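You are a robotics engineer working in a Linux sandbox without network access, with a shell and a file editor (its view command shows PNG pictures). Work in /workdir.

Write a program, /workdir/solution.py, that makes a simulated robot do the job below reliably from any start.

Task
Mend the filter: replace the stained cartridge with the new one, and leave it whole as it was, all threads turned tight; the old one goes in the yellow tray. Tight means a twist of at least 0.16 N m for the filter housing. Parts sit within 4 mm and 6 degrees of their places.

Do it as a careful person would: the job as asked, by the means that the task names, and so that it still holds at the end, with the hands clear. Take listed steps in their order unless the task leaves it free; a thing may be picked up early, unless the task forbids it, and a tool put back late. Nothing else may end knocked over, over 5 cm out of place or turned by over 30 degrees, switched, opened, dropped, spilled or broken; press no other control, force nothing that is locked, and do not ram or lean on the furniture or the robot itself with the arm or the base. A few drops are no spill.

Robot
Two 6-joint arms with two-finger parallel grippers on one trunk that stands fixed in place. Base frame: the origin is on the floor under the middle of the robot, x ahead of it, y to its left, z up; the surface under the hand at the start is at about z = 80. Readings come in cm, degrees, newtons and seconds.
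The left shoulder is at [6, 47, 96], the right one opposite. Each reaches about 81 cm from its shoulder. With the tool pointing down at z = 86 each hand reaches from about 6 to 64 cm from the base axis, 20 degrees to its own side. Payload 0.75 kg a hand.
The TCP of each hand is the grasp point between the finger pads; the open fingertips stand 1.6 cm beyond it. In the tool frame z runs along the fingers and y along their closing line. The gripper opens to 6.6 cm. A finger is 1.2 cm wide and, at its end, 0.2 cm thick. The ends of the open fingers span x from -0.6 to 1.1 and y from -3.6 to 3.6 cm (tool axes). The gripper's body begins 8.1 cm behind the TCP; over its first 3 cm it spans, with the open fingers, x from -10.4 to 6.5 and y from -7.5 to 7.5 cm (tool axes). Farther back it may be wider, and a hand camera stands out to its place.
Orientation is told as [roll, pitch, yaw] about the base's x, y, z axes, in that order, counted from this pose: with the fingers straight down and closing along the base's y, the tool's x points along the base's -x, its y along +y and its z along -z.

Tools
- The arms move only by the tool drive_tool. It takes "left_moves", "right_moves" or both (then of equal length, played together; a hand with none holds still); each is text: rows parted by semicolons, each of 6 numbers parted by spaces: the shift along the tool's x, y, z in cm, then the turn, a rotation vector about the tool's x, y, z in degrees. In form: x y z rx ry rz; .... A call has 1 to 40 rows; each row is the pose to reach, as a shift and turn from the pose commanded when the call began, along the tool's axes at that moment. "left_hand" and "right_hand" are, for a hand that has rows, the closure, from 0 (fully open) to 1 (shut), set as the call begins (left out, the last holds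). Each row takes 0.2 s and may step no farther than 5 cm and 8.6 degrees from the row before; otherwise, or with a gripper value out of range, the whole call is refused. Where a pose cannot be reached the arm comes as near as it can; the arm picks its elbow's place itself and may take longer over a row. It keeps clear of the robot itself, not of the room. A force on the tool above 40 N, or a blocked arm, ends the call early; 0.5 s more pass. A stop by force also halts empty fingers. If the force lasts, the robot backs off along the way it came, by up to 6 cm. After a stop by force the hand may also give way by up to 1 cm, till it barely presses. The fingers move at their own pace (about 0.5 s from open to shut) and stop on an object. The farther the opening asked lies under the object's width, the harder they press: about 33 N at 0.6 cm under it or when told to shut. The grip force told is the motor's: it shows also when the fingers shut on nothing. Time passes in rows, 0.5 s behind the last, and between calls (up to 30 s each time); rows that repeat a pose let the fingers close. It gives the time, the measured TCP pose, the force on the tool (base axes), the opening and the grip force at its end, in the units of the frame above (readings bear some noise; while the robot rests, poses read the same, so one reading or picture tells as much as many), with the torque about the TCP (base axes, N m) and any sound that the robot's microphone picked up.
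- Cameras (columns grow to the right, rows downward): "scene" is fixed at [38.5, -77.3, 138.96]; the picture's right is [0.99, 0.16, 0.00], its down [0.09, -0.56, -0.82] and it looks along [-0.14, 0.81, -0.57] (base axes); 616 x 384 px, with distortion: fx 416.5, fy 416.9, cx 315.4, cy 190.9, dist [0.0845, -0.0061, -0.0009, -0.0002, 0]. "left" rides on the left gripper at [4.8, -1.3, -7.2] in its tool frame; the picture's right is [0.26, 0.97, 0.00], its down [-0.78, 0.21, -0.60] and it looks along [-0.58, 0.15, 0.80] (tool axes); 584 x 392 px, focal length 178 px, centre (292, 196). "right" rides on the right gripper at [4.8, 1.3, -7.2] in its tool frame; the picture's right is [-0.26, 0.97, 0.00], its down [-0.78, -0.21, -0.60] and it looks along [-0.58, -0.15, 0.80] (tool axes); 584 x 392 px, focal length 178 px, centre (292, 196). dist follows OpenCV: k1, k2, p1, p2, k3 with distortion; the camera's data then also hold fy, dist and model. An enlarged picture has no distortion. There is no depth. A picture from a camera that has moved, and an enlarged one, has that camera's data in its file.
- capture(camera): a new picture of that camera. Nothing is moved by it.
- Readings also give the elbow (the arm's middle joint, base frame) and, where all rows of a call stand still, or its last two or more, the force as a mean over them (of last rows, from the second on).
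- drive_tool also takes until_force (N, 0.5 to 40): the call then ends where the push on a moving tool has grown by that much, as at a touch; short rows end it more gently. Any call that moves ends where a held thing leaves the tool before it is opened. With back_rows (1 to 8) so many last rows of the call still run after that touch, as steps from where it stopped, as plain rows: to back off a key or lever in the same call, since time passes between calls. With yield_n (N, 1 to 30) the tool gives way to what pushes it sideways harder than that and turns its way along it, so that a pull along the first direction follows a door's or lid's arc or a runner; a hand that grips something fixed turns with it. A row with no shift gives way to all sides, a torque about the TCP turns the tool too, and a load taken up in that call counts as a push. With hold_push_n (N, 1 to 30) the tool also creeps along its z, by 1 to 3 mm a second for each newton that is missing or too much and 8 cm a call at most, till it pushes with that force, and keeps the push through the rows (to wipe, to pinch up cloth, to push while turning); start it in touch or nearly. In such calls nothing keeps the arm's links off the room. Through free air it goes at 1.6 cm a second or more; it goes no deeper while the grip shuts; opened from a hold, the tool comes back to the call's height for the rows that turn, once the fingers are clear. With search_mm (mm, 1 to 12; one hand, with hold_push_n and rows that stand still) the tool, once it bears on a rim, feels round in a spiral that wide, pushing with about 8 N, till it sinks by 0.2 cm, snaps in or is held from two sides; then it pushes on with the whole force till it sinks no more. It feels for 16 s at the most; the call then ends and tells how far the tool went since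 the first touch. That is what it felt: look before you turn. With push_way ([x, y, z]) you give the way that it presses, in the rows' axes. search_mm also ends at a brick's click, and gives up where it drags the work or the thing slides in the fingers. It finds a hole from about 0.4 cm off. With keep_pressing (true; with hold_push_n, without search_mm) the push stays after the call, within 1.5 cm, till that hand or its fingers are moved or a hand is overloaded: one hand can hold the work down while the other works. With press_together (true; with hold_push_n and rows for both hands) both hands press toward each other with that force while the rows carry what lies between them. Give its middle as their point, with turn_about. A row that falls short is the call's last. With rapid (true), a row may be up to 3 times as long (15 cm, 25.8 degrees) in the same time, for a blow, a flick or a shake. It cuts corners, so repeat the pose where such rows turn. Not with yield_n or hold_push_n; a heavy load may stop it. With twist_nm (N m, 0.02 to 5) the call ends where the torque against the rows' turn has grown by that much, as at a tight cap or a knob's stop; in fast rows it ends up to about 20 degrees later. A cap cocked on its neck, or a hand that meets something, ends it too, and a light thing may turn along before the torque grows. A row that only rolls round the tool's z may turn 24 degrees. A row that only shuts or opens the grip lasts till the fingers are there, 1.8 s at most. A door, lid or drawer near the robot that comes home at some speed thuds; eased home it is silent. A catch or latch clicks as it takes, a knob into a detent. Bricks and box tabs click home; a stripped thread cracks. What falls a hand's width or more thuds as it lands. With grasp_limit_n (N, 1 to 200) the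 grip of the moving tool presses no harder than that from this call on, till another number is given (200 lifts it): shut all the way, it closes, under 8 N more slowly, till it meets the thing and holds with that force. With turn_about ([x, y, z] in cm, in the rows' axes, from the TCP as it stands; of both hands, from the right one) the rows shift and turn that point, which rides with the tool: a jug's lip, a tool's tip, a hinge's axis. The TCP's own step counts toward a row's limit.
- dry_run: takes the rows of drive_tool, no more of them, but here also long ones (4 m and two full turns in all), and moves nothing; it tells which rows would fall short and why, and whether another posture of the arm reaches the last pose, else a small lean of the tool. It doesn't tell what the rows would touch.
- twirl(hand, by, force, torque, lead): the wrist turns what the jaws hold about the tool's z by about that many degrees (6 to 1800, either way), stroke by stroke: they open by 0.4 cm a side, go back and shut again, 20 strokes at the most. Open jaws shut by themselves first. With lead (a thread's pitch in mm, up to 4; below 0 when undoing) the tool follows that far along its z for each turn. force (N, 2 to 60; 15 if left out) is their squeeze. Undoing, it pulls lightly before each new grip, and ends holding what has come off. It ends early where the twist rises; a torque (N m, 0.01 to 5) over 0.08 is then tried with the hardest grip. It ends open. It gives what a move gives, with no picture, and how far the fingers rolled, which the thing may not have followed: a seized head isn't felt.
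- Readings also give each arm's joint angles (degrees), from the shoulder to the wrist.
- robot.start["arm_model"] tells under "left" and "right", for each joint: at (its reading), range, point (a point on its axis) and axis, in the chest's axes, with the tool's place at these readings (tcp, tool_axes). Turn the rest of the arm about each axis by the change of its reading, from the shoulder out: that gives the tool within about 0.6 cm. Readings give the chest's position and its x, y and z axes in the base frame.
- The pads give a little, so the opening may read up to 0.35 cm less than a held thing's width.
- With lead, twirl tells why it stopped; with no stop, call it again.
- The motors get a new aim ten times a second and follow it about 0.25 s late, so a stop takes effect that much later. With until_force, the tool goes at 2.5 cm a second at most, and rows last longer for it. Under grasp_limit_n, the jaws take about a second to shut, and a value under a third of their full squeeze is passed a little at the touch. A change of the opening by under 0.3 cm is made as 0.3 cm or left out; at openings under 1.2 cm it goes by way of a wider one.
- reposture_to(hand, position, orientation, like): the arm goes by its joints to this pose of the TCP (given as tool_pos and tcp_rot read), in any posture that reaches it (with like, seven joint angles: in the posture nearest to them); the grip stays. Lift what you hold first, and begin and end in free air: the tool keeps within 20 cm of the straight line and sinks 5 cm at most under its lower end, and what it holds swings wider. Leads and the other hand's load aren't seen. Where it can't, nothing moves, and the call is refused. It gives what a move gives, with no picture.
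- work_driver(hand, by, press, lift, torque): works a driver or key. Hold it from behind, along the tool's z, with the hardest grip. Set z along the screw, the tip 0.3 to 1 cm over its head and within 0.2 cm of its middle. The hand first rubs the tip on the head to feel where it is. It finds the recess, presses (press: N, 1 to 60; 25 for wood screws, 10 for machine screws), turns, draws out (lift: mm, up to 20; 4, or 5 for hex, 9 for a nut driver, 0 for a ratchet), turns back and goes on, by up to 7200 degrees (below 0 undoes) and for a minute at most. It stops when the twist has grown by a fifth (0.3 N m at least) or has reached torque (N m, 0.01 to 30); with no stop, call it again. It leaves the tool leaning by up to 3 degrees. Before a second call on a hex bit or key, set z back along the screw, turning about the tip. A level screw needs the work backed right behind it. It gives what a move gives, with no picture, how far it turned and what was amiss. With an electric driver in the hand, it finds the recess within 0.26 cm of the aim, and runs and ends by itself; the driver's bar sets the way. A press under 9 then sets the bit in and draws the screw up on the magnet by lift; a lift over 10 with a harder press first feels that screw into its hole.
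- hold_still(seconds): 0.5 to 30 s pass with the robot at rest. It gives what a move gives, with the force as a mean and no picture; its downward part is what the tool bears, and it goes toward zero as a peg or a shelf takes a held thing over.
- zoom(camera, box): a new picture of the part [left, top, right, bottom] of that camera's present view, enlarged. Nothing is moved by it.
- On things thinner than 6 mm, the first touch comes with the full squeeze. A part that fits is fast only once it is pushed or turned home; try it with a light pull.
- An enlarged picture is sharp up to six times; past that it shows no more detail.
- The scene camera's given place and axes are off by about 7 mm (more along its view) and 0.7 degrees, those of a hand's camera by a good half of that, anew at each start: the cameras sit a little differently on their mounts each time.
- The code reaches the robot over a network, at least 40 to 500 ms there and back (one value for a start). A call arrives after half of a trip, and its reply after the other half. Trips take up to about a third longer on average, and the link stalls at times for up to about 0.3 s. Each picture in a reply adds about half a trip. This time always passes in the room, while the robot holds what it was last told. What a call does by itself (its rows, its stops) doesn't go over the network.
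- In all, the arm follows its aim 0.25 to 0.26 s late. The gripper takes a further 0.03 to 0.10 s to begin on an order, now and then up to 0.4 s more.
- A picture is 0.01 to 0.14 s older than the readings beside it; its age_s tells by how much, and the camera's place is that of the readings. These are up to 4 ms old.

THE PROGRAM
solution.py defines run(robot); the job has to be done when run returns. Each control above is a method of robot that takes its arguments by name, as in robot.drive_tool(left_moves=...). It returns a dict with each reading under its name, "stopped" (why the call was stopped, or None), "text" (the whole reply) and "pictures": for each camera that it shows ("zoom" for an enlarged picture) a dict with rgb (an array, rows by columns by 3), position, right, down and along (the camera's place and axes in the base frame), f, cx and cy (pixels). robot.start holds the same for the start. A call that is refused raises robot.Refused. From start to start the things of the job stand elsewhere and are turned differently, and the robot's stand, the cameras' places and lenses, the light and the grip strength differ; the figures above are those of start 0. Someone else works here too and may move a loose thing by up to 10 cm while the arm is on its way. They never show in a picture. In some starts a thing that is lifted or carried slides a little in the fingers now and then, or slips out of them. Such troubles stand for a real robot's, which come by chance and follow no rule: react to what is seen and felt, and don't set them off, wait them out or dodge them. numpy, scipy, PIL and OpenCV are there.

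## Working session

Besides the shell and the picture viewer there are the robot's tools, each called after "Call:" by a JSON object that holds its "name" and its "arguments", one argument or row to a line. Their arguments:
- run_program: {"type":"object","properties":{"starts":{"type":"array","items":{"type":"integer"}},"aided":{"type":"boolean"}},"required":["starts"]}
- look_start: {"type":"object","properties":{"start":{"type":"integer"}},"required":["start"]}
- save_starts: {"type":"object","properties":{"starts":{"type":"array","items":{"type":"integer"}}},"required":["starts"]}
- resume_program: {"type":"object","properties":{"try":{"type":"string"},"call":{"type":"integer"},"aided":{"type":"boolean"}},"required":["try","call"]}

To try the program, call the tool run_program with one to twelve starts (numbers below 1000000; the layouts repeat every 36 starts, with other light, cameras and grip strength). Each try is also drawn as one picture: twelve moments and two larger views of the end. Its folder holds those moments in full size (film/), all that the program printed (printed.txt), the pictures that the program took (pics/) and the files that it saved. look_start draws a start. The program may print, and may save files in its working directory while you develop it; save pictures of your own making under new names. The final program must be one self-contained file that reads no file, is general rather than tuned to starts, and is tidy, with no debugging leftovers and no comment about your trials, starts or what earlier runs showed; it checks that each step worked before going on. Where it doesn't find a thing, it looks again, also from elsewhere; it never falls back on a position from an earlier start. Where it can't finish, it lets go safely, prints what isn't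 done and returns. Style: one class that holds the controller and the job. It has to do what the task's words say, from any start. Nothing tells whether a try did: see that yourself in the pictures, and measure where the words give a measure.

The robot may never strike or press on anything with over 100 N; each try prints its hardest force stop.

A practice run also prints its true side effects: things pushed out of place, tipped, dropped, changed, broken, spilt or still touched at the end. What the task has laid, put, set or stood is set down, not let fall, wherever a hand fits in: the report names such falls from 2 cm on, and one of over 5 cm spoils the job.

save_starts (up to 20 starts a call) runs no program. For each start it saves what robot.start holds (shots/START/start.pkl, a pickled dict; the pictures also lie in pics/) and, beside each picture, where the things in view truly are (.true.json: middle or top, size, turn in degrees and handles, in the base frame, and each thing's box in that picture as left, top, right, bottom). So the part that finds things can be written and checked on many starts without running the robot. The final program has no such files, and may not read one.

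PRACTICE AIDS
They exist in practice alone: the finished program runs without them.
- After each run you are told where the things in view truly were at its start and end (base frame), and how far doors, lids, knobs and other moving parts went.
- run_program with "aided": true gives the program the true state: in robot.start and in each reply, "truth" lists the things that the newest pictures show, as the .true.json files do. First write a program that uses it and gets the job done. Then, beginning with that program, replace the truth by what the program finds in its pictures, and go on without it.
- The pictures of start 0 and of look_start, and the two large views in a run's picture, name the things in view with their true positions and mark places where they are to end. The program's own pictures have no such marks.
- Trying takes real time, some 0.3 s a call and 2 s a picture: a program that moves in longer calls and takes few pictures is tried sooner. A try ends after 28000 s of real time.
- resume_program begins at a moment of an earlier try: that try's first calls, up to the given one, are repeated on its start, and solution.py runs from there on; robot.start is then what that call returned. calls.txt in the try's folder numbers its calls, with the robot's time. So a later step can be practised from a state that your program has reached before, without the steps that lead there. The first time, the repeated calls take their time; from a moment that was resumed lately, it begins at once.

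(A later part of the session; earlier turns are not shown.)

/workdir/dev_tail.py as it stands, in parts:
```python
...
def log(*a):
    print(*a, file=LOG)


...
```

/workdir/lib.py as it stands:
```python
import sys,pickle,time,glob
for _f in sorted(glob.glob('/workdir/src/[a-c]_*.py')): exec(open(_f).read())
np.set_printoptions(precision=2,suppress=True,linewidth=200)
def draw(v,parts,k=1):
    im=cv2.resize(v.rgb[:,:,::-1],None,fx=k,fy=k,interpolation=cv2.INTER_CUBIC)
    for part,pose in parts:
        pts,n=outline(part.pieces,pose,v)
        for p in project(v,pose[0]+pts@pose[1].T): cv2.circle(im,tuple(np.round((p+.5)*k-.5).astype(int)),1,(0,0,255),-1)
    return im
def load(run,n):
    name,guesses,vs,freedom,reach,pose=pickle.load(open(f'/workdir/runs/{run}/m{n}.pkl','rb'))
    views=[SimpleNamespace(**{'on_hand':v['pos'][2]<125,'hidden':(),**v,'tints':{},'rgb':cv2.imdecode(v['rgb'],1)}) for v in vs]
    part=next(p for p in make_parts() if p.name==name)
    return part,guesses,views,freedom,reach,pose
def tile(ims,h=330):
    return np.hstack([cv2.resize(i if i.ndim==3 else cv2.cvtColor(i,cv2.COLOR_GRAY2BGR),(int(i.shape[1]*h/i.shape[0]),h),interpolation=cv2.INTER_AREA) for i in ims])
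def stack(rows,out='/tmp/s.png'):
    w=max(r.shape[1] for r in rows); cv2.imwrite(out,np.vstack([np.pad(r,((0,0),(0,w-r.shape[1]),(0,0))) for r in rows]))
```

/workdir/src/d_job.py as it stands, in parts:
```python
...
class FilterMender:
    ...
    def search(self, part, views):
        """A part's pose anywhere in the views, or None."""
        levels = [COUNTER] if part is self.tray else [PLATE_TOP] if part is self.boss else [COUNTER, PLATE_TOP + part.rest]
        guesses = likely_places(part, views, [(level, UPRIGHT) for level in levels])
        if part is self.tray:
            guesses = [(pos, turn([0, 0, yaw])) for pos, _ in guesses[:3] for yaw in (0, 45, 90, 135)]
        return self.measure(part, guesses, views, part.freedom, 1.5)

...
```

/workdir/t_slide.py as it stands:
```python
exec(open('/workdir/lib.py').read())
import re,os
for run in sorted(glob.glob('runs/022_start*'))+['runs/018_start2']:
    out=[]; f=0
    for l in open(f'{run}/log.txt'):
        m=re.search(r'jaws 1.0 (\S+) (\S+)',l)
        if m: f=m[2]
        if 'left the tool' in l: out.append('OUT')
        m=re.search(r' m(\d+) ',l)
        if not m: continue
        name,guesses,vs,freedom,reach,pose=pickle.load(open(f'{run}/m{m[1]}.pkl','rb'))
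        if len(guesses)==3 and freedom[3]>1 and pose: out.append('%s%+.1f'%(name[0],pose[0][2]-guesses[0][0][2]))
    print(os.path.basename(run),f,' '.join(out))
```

View /workdir/runs/023_start3/film.png

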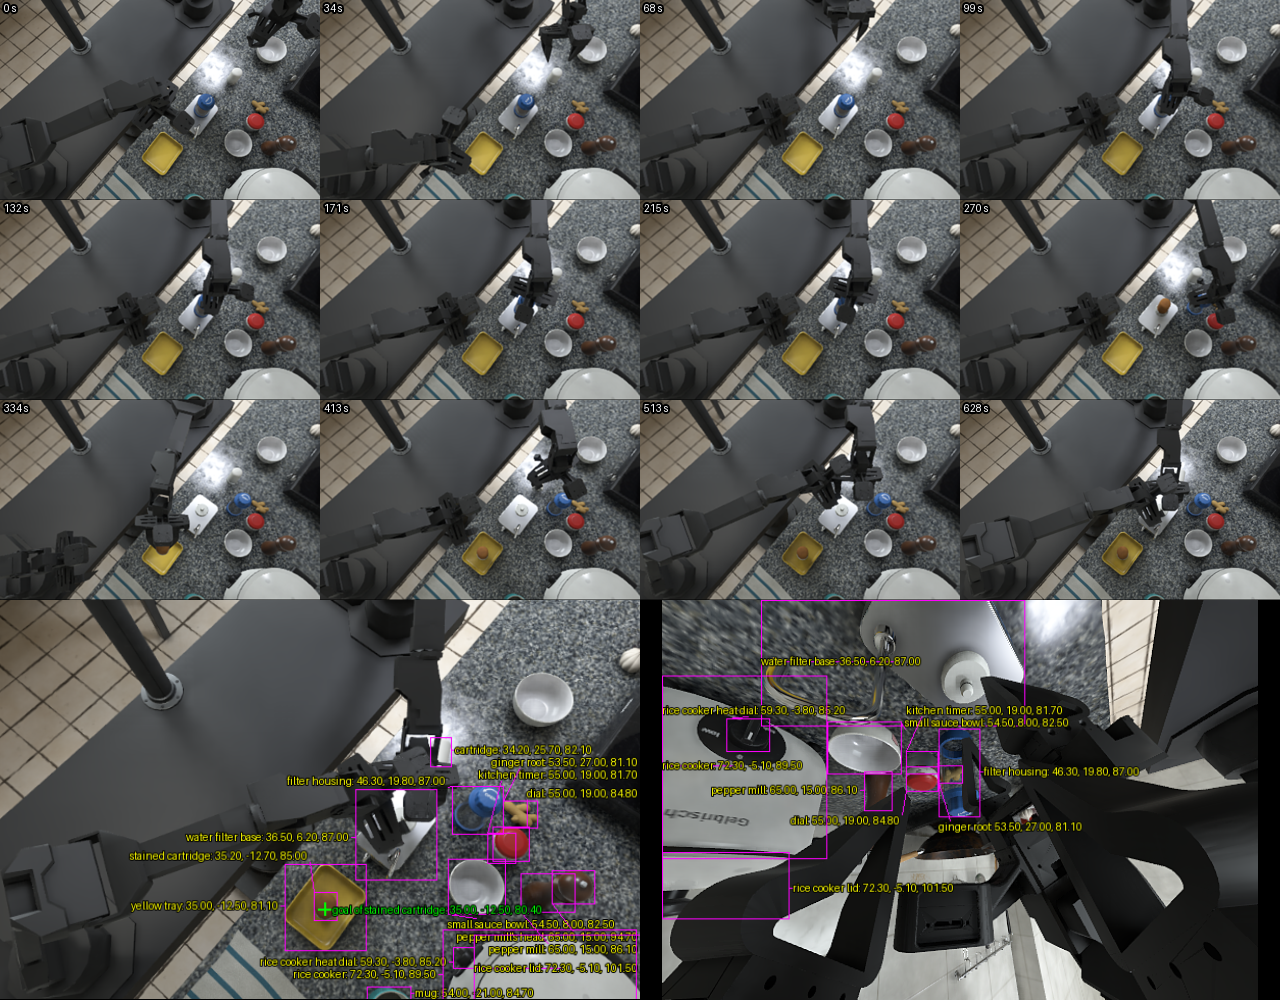

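```bash
cd /workdir
sed -i "s/glob.glob('runs\/02\[01\]_start\*'))+\['runs\/018_start2'\]/glob.glob('runs\/'+sys.argv[1]+'_start*'))/; s/import re,os/import re,os,sys/; s/len(guesses)==3 and/len(guesses) in(3,6) and/" t_slide.py; sed -i "s/glob.glob('runs\/022_start\*'))+\['runs\/018_start2'\]/glob.glob('runs\/'+sys.argv[1]+'_start*'))/" t_slide.py; python3 t_slide.py 023
n=$(grep -n "STOP" runs/023_start12/log.txt | head -1 | cut -d: -f1); sed -n "$((n-4)),$((n+8))p" runs/023_start12/log.txt | cut -c1-170; sed -n 169,175p runs/023_start12/calls.txt
python3 - <<'EOF'
import re,glob,numpy as np,collections,pickle
st=collections.defaultdict(list)
for run in sorted(glob.glob('/workdir/runs/02[0-3]_start*')):
    for l in open(run+'/log.txt'):
        m=re.search(r' m(\d+) (.*?) (OK|NONE) \[(.*?)\] ax \[.*?\] \[(.*?)\] T \[(.*?)\]',l)
        if not m or m[2]=='boss': continue
        p=np.array(m[4].split(),float); sh=np.sort(np.array(m[5].split(),float))[::-1]; t=np.array(m[6].split(','),float)
        d=np.linalg.norm(p[:2]-t)
        st[m[2],d<1.5].append(np.r_[sh,0,0][:2])
for k,v in sorted(st.items()):
    v=np.array(v); print(k,len(v),'best',np.percentile(v[:,0],[0,2,10,50,100]).round(2),'second',np.percentile(v[:,1],[0,2,10,50,100]).round(2))
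EOF
```

```text
023_start1 32.8 h+0.1 h+0.0 h+0.0 s+0.2 s-0.1 s+0.1 n-0.0 n+0.1 n-0.0 h-0.0 h-0.0 h+0.1
023_start12 33.5 h-0.2 h+0.1 h-0.1 OUT s-0.1 s-0.5 s-0.0 n+0.0 n-0.0 n-0.0 h-0.0 h-0.1 h-0.2
023_start16 27.8 h-0.2 h-0.0 h+0.0 s+0.4 s-0.6 s+0.0 n+0.0 n-0.0 n-0.0 h-0.2 h+0.0 h+0.0
023_start23 32.8 h-0.1 h+0.0 h-0.0 s+0.3 s-0.5 s-0.1 n+0.0 n+0.0 n+0.0 h-0.0 h-0.0 h+0.0
023_start24 32.7 h-0.1 h+0.0 h+0.0 h-0.0 h-0.0 h+0.0 s+0.5 s+0.0 s-0.0 n+0.1 n-0.0 n+0.0 h-0.1 h-0.0 h+0.0
023_start3 23.1 h-0.0 h+0.0 h-0.0 s-0.0 s-0.0 s-0.1 n+0.2 OUT
023_start30 33.1 h-0.1 h-0.0 h+0.0 s-2.1 s+0.4 s-0.0 n+0.2 n-0.0 n+0.2 h-0.0 h+0.0 h+0.0
023_start33 32.3 h-0.0 h-0.1 h+0.0 s+0.1 s-0.2 s+0.1 n+0.1 n-0.0 n-0.0 h-0.1 h+0.0 h+0.0
[166 t294]   go l [41.79 10.73 95.55] [-116.   45.] n 4 err [ 0.03  0.   -0.2 ] 0.28 F [0.1, -0.5, -0.4]
[167 t297]   go l [41.79 10.73 90.11] [-116.   45.] n 1 err [-0.   -0.   -0.01] 0.20 F [-1.6, -0.1, 0.3]
[168 t298]   jaws 1.0 3.98 33.0 moved [ 0.04 -0.02  0.04] F [-1.3, 0.6, 0.2] T [-0.07, -0.01, 0.02]
[170 t301]     dr l [41.83 10.7  91.13] err [ 0.07  0.06 -0.59] [0.33 0.06 0.08] F [4.5, -3.2, -1.9] T [0.04, -0.11, 0.03] w 3.98 tw 0.03
  !! STOP 173 stopped in row 7 (left hand): the held thing left the tool; the commanded pose is now the measured one
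[174 t308]   jaws 0.0 6.56 0.0 moved [-0.   -0.    0.01] F [0.3, 0.0, -0.7] T [0.02, -0.02, 0.04]
[176 t311]   go l [ 41.79  10.76 101.5 ] [-116.   45.] n 2 err [-0.12  0.04  0.75] 0.78 F [-1.7, 0.5, -1.9]
[178 t311]   fix l [-0.11 -0.02  0.08] [ 0.05  0.08 -0.02] sp 0.03
[179 t311] m20 stained cartridge NONE [41.55 10.47 84.09] ax [-0. -0.] [0.77 0.  ] T [41.5, 10.0] z84.2 yaw-80.0 tilt0
[181 t311]   fix l [ 0.01 -0.02  0.04] [ 0.02 -0.04 -0.01] sp 0.03
[182 t311]   fix r [ 0.02 -0.01  0.02] [0.09 0.03 0.04] sp 0.03
[182 t311] m21 stained cartridge OK [41.63 10.26 84.25] ax [-0. -0.] [0.76 1.   0.  ] T [41.5, 10.0] z84.2 yaw-80.0 tilt0
[182 t311] == choose stained cartridge left 45 [ 40.08 -12.25  80.4 ]
169 299.2 s drive_tool
170 300.8 s drive_tool
171 302.8 s drive_tool
172 304.7 s drive_tool
173 306.7 s drive_tool
174 307.9 s drive_tool
175 309.7 s drive_tool
('housing', np.False_) 1 best [0.03 0.03 0.03 0.03 0.03] second [0. 0. 0. 0. 0.]
('housing', np.True_) 652 best [0.71 0.75 0.81 0.93 1.  ] second [0.31 0.62 0.69 0.77 0.99]
('new cartridge', np.False_) 30 best [0.14 0.16 0.24 0.4  0.91] second [0.11 0.12 0.14 0.22 0.44]
('new cartridge', np.True_) 150 best [0.35 0.52 0.59 0.86 1.  ] second [0.   0.26 0.41 0.7  1.  ]
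('stained cartridge', np.True_) 87 best [0.65 0.68 0.77 0.95 1.  ] second [0.   0.   0.29 0.76 1.  ]
('tray', np.False_) 5 best [0.31 0.31 0.31 0.41 0.45] second [0.   0.01 0.05 0.12 0.36]
('tray', np.True_) 61 best [0.39 0.49 0.74 0.92 1.  ] second [0.23 0.38 0.58 0.88 0.97]
```

```bash
cd /workdir && cat lib.py; cat t_m.py; python3 - <<'EOF'
import pickle,numpy as np
s=pickle.load(open('/workdir/shots/3/start.pkl','rb'))
print(s['arm_model']['left']['range'])
EOF
```

```text
import sys,pickle,time,glob
for _f in sorted(glob.glob('/workdir/src/[a-c]_*.py')): exec(open(_f).read())
np.set_printoptions(precision=2,suppress=True,linewidth=200)
def draw(v,parts,k=1):
    im=cv2.resize(v.rgb[:,:,::-1],None,fx=k,fy=k,interpolation=cv2.INTER_CUBIC)
    for part,pose in parts:
        pts,n=outline(part.pieces,pose,v)
        for p in project(v,pose[0]+pts@pose[1].T): cv2.circle(im,tuple(np.round((p+.5)*k-.5).astype(int)),1,(0,0,255),-1)
    return im
def load(run,n):
    name,guesses,vs,freedom,reach,pose=pickle.load(open(f'/workdir/runs/{run}/m{n}.pkl','rb'))
    views=[SimpleNamespace(**{'on_hand':v['pos'][2]<125,'hidden':(),**v,'tints':{},'rgb':cv2.imdecode(v['rgb'],1)}) for v in vs]
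    part=next(p for p in make_parts() if p.name==name)
    return part,guesses,views,freedom,reach,pose
def tile(ims,h=330):
    return np.hstack([cv2.resize(i if i.ndim==3 else cv2.cvtColor(i,cv2.COLOR_GRAY2BGR),(int(i.shape[1]*h/i.shape[0]),h),interpolation=cv2.INTER_AREA) for i in ims])
def stack(rows,out='/tmp/s.png'):
    w=max(r.shape[1] for r in rows); cv2.imwrite(out,np.vstack([np.pad(r,((0,0),(0,w-r.shape[1]),(0,0))) for r in rows]))
exec(open('/workdir/lib.py').read())
rows=[]
for a in sys.argv[1:]:
    run,n=a.split(':'); part,guesses,views,freedom,reach,pose=load(run,n)
    fits=[fit_part(part,g,views,freedom,reach) for g in guesses]; p,sh=max(fits,key=lambda f:sum(f[1]))
    print(a,part.name,p[0],np.degrees(p[1][:2,2]),np.round(sh,2))
    rows.append(tile([draw(v,[(part,p)]) for v in views[:3]]+[np.clip(tint(v,part.colour)*128+64,0,255).astype(np.uint8) for v in views[:2]],260))
stack(rows)
[[-175.0, 175.0], [-104.0, 70.0], [0.0, 0.0], [2.0, 178.0], [-175.0, 175.0], [-105.0, 126.0], [-175.0, 175.0]]
```

```bash
cd /workdir && python3 - <<'EOF'
exec(open('lib.py').read())
ims=[cv2.imread(f'runs/023_start{s}/bare.png')[::-1,::-1] for s in (1,3,12,16,23,24,30,33)]
ims=[cv2.resize(i[150:],None,fx=.68,fy=.68,interpolation=cv2.INTER_AREA) for i in ims]
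stack([np.hstack(ims[k:k+2]) for k in range(0,8,2)])
EOF
```

```text
(no output)
```

View /tmp/s.png

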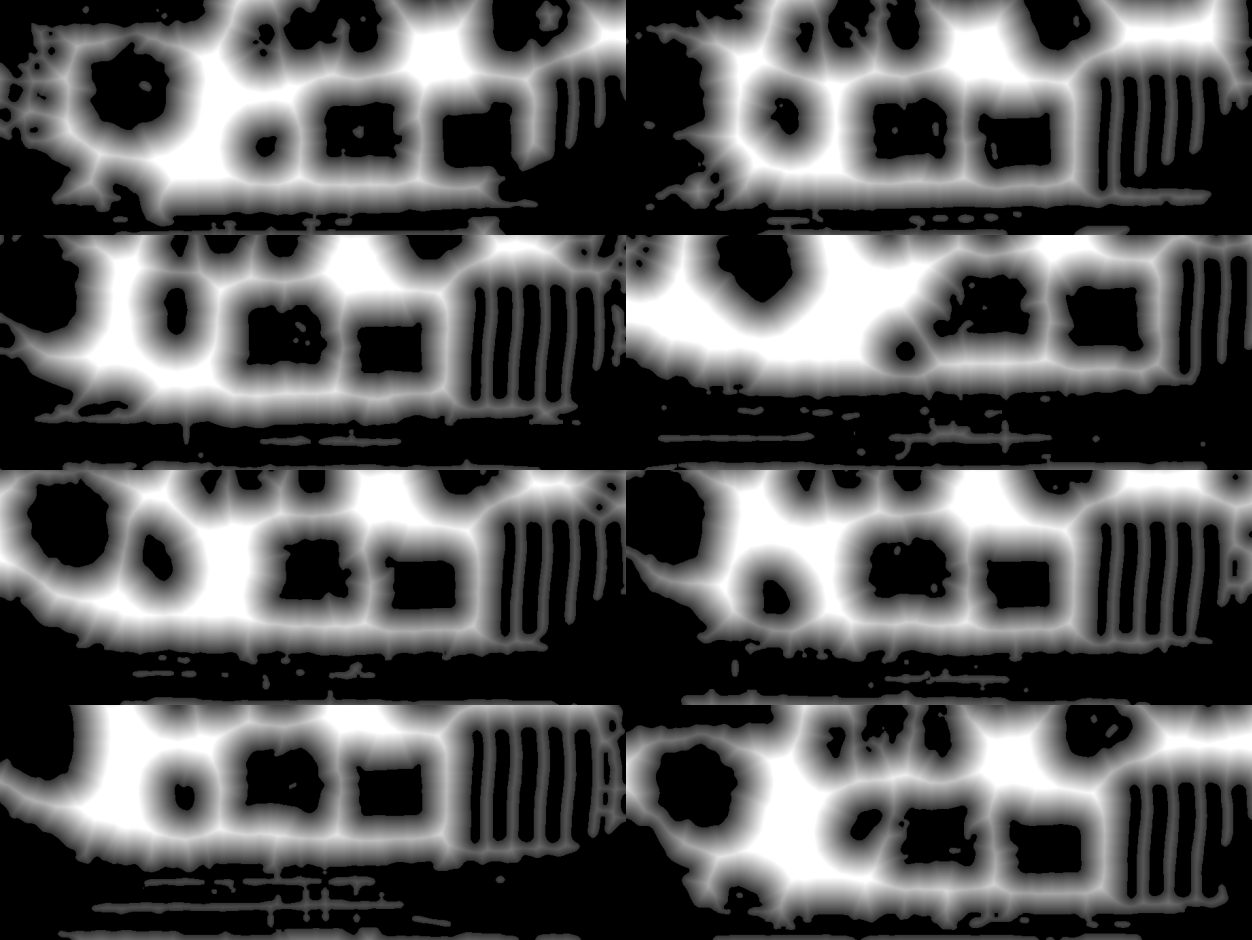

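```bash
cd /workdir && tail -12 runs/023_start3/log.txt | cut -c1-220; sed -n '275,302p;362,380p' runs/023_start3/calls.txt | awk '{printf "%s %s %s; ", $1,$2,$4}'; echo; grep -rh "out of reach" runs/0*/printed.txt runs/0*/log.txt 2>/dev/null | cut -c1-400 | head -5; sed -n 272,287p src/d_job.py
```

```text
[350 t582]   fix r [ 0.11 -0.03 -0.04] [-0.02 -0.04 -0.04] sp 0.02
[350 t582] m45 new cartridge NONE [20.35 -0.7  80.23] ax [-0. -0.] [0.08 0.28 0.24] T [34.2, 25.7] z79.2 yaw-154.0 tilt91
[351 t587]   go l [ 19.15  38.84 101.57] [-32.  35.] n 1 err [-0.25 -0.31  0.14] 1.27 F [-0.7, 0.8, -1.1]
[352 t591]   go r [ 28.8    9.16 101.57] [68. 35.] n 1 err [-0.04  0.   -0.1 ] 0.21 F [-0.2, 0.2, 0.4]
[354 t591]   fix l [ 0.06  0.01 -0.02] [ 0.    0.07 -0.03] sp 0.03
[355 t591]   fix r [ 0.14 -0.06 -0.04] [-0.04 -0.09  0.02] sp 0.02
[355 t591] m46 new cartridge OK [35.67 10.05 79.94] ax [-0.  0.] [0.   0.71 0.22] T [34.2, 25.7] z79.2 yaw-154.0 tilt91
[373 t623]   go l [35.52 10.24 91.64] [-51.  20.] n 18 err [ 0.15  0.31 -0.15] 0.35 F [-3.5, 16.0, 2.8]
  !! 374 left hand out of reach, approached as far as the arm can: row 5 (row 5: the arm would meet the other arm; short by 0.8 cm and 0.0 degrees)
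  !! 376 left hand out of reach, approached as far as the arm can: row 1 (row 1: the arm would meet the other arm; short by 2.0 cm and 1.0 degrees)
  !! 378 right hand out of reach, approached as far as the arm can: row 1 (row 1: the arm would meet the other arm; short by 3.7 cm and 3.0 degrees)
cpu 51.7413408 calls 379 clock 627.5
275 480.0 capture; 276 485.9 drive_tool; 277 489.1 drive_tool; 278 490.4 drive_tool; 279 491.7 drive_tool; 280 493.0 drive_tool; 281 494.3 drive_tool; 282 495.7 drive_tool; 283 497.0 drive_tool; 284 498.4 drive_tool; 285 499.7 drive_tool; 286 501.2 drive_tool; 287 502.5 drive_tool; 288 503.8 drive_tool; 289 505.2 drive_tool; 290 506.5 drive_tool; 291 507.9 drive_tool; 292 509.2 drive_tool; 293 510.5 drive_tool; 294 513.1 drive_tool; 295 514.4 drive_tool; 296 515.7 drive_tool; 297 517.0 drive_tool; 298 518.5 drive_tool; 299 519.8 drive_tool; 300 521.1 drive_tool; 301 522.5 drive_tool; 302 522.7 zoom; 362 607.3 drive_tool; 363 608.6 drive_tool; 364 609.9 drive_tool; 365 611.2 drive_tool; 366 612.6 drive_tool; 367 614.3 drive_tool; 368 615.6 drive_tool; 369 617.3 drive_tool; 370 618.6 drive_tool; 371 620.4 drive_tool; 372 621.7 drive_tool; 373 623.4 drive_tool; 374 625.1 drive_tool; 375 626.3 drive_tool; 376 627.5 drive_tool; 
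  !! 252 right hand out of reach, approached as far as the arm can: row 11 (row 11: the arm would meet the other arm; short by 0.7 cm and 0.0 degrees)
  !! 259 left hand out of reach, approached as far as the arm can: row 4 (row 4: the arm would meet the other arm; short by 2.3 cm and 0.0 degrees)
  !! 260 left hand out of reach, approached as far as the arm can: row 1 (row 1: the arm would meet the other arm; short by 2.2 cm and 1.0 degrees)
  !! 263 left hand out of reach, approached as far as the arm can: row 1 (row 1: the arm would meet the other arm; short by 0.4 cm and 0.0 degrees)
  !! 264 left hand out of reach, approached as far as the arm can: row 1 (row 1: the arm would meet the other arm; short by 0.4 cm and 0.0 degrees)
        busy = [self.tool(arm)[0] for arm in self.arms if arm.load]
        for arm in sorted(self.arms, key=lambda arm: -aside * arm.shoulder[1]):
            if not arm.load:
                self.watch(arm, site, *busy)

    def survey(self):
        """Chart the counter from several poses of both hands, learn the arms' errors and find the parts."""
        rounds = [((33, 27, 107), 35, 0), ((30, 22, 107), -105, 0), ((37, 24, 105), -50, 30), ((30, 22, 106), -35, 10)]
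        shots = []
        for arm in self.arms:
            self.reset_aim(arm)
        for number, (point, heading, lean) in enumerate(rounds):
            for arm, side in zip(self.arms, (1, -1)):
                self.travel(arm, gripping(np.array(point) * [1.0, side, 1.0], heading * side, lean), within=1.0)
            if number == 0:
                overview = self.zoom(None, MIDDLE, 32.0)
```

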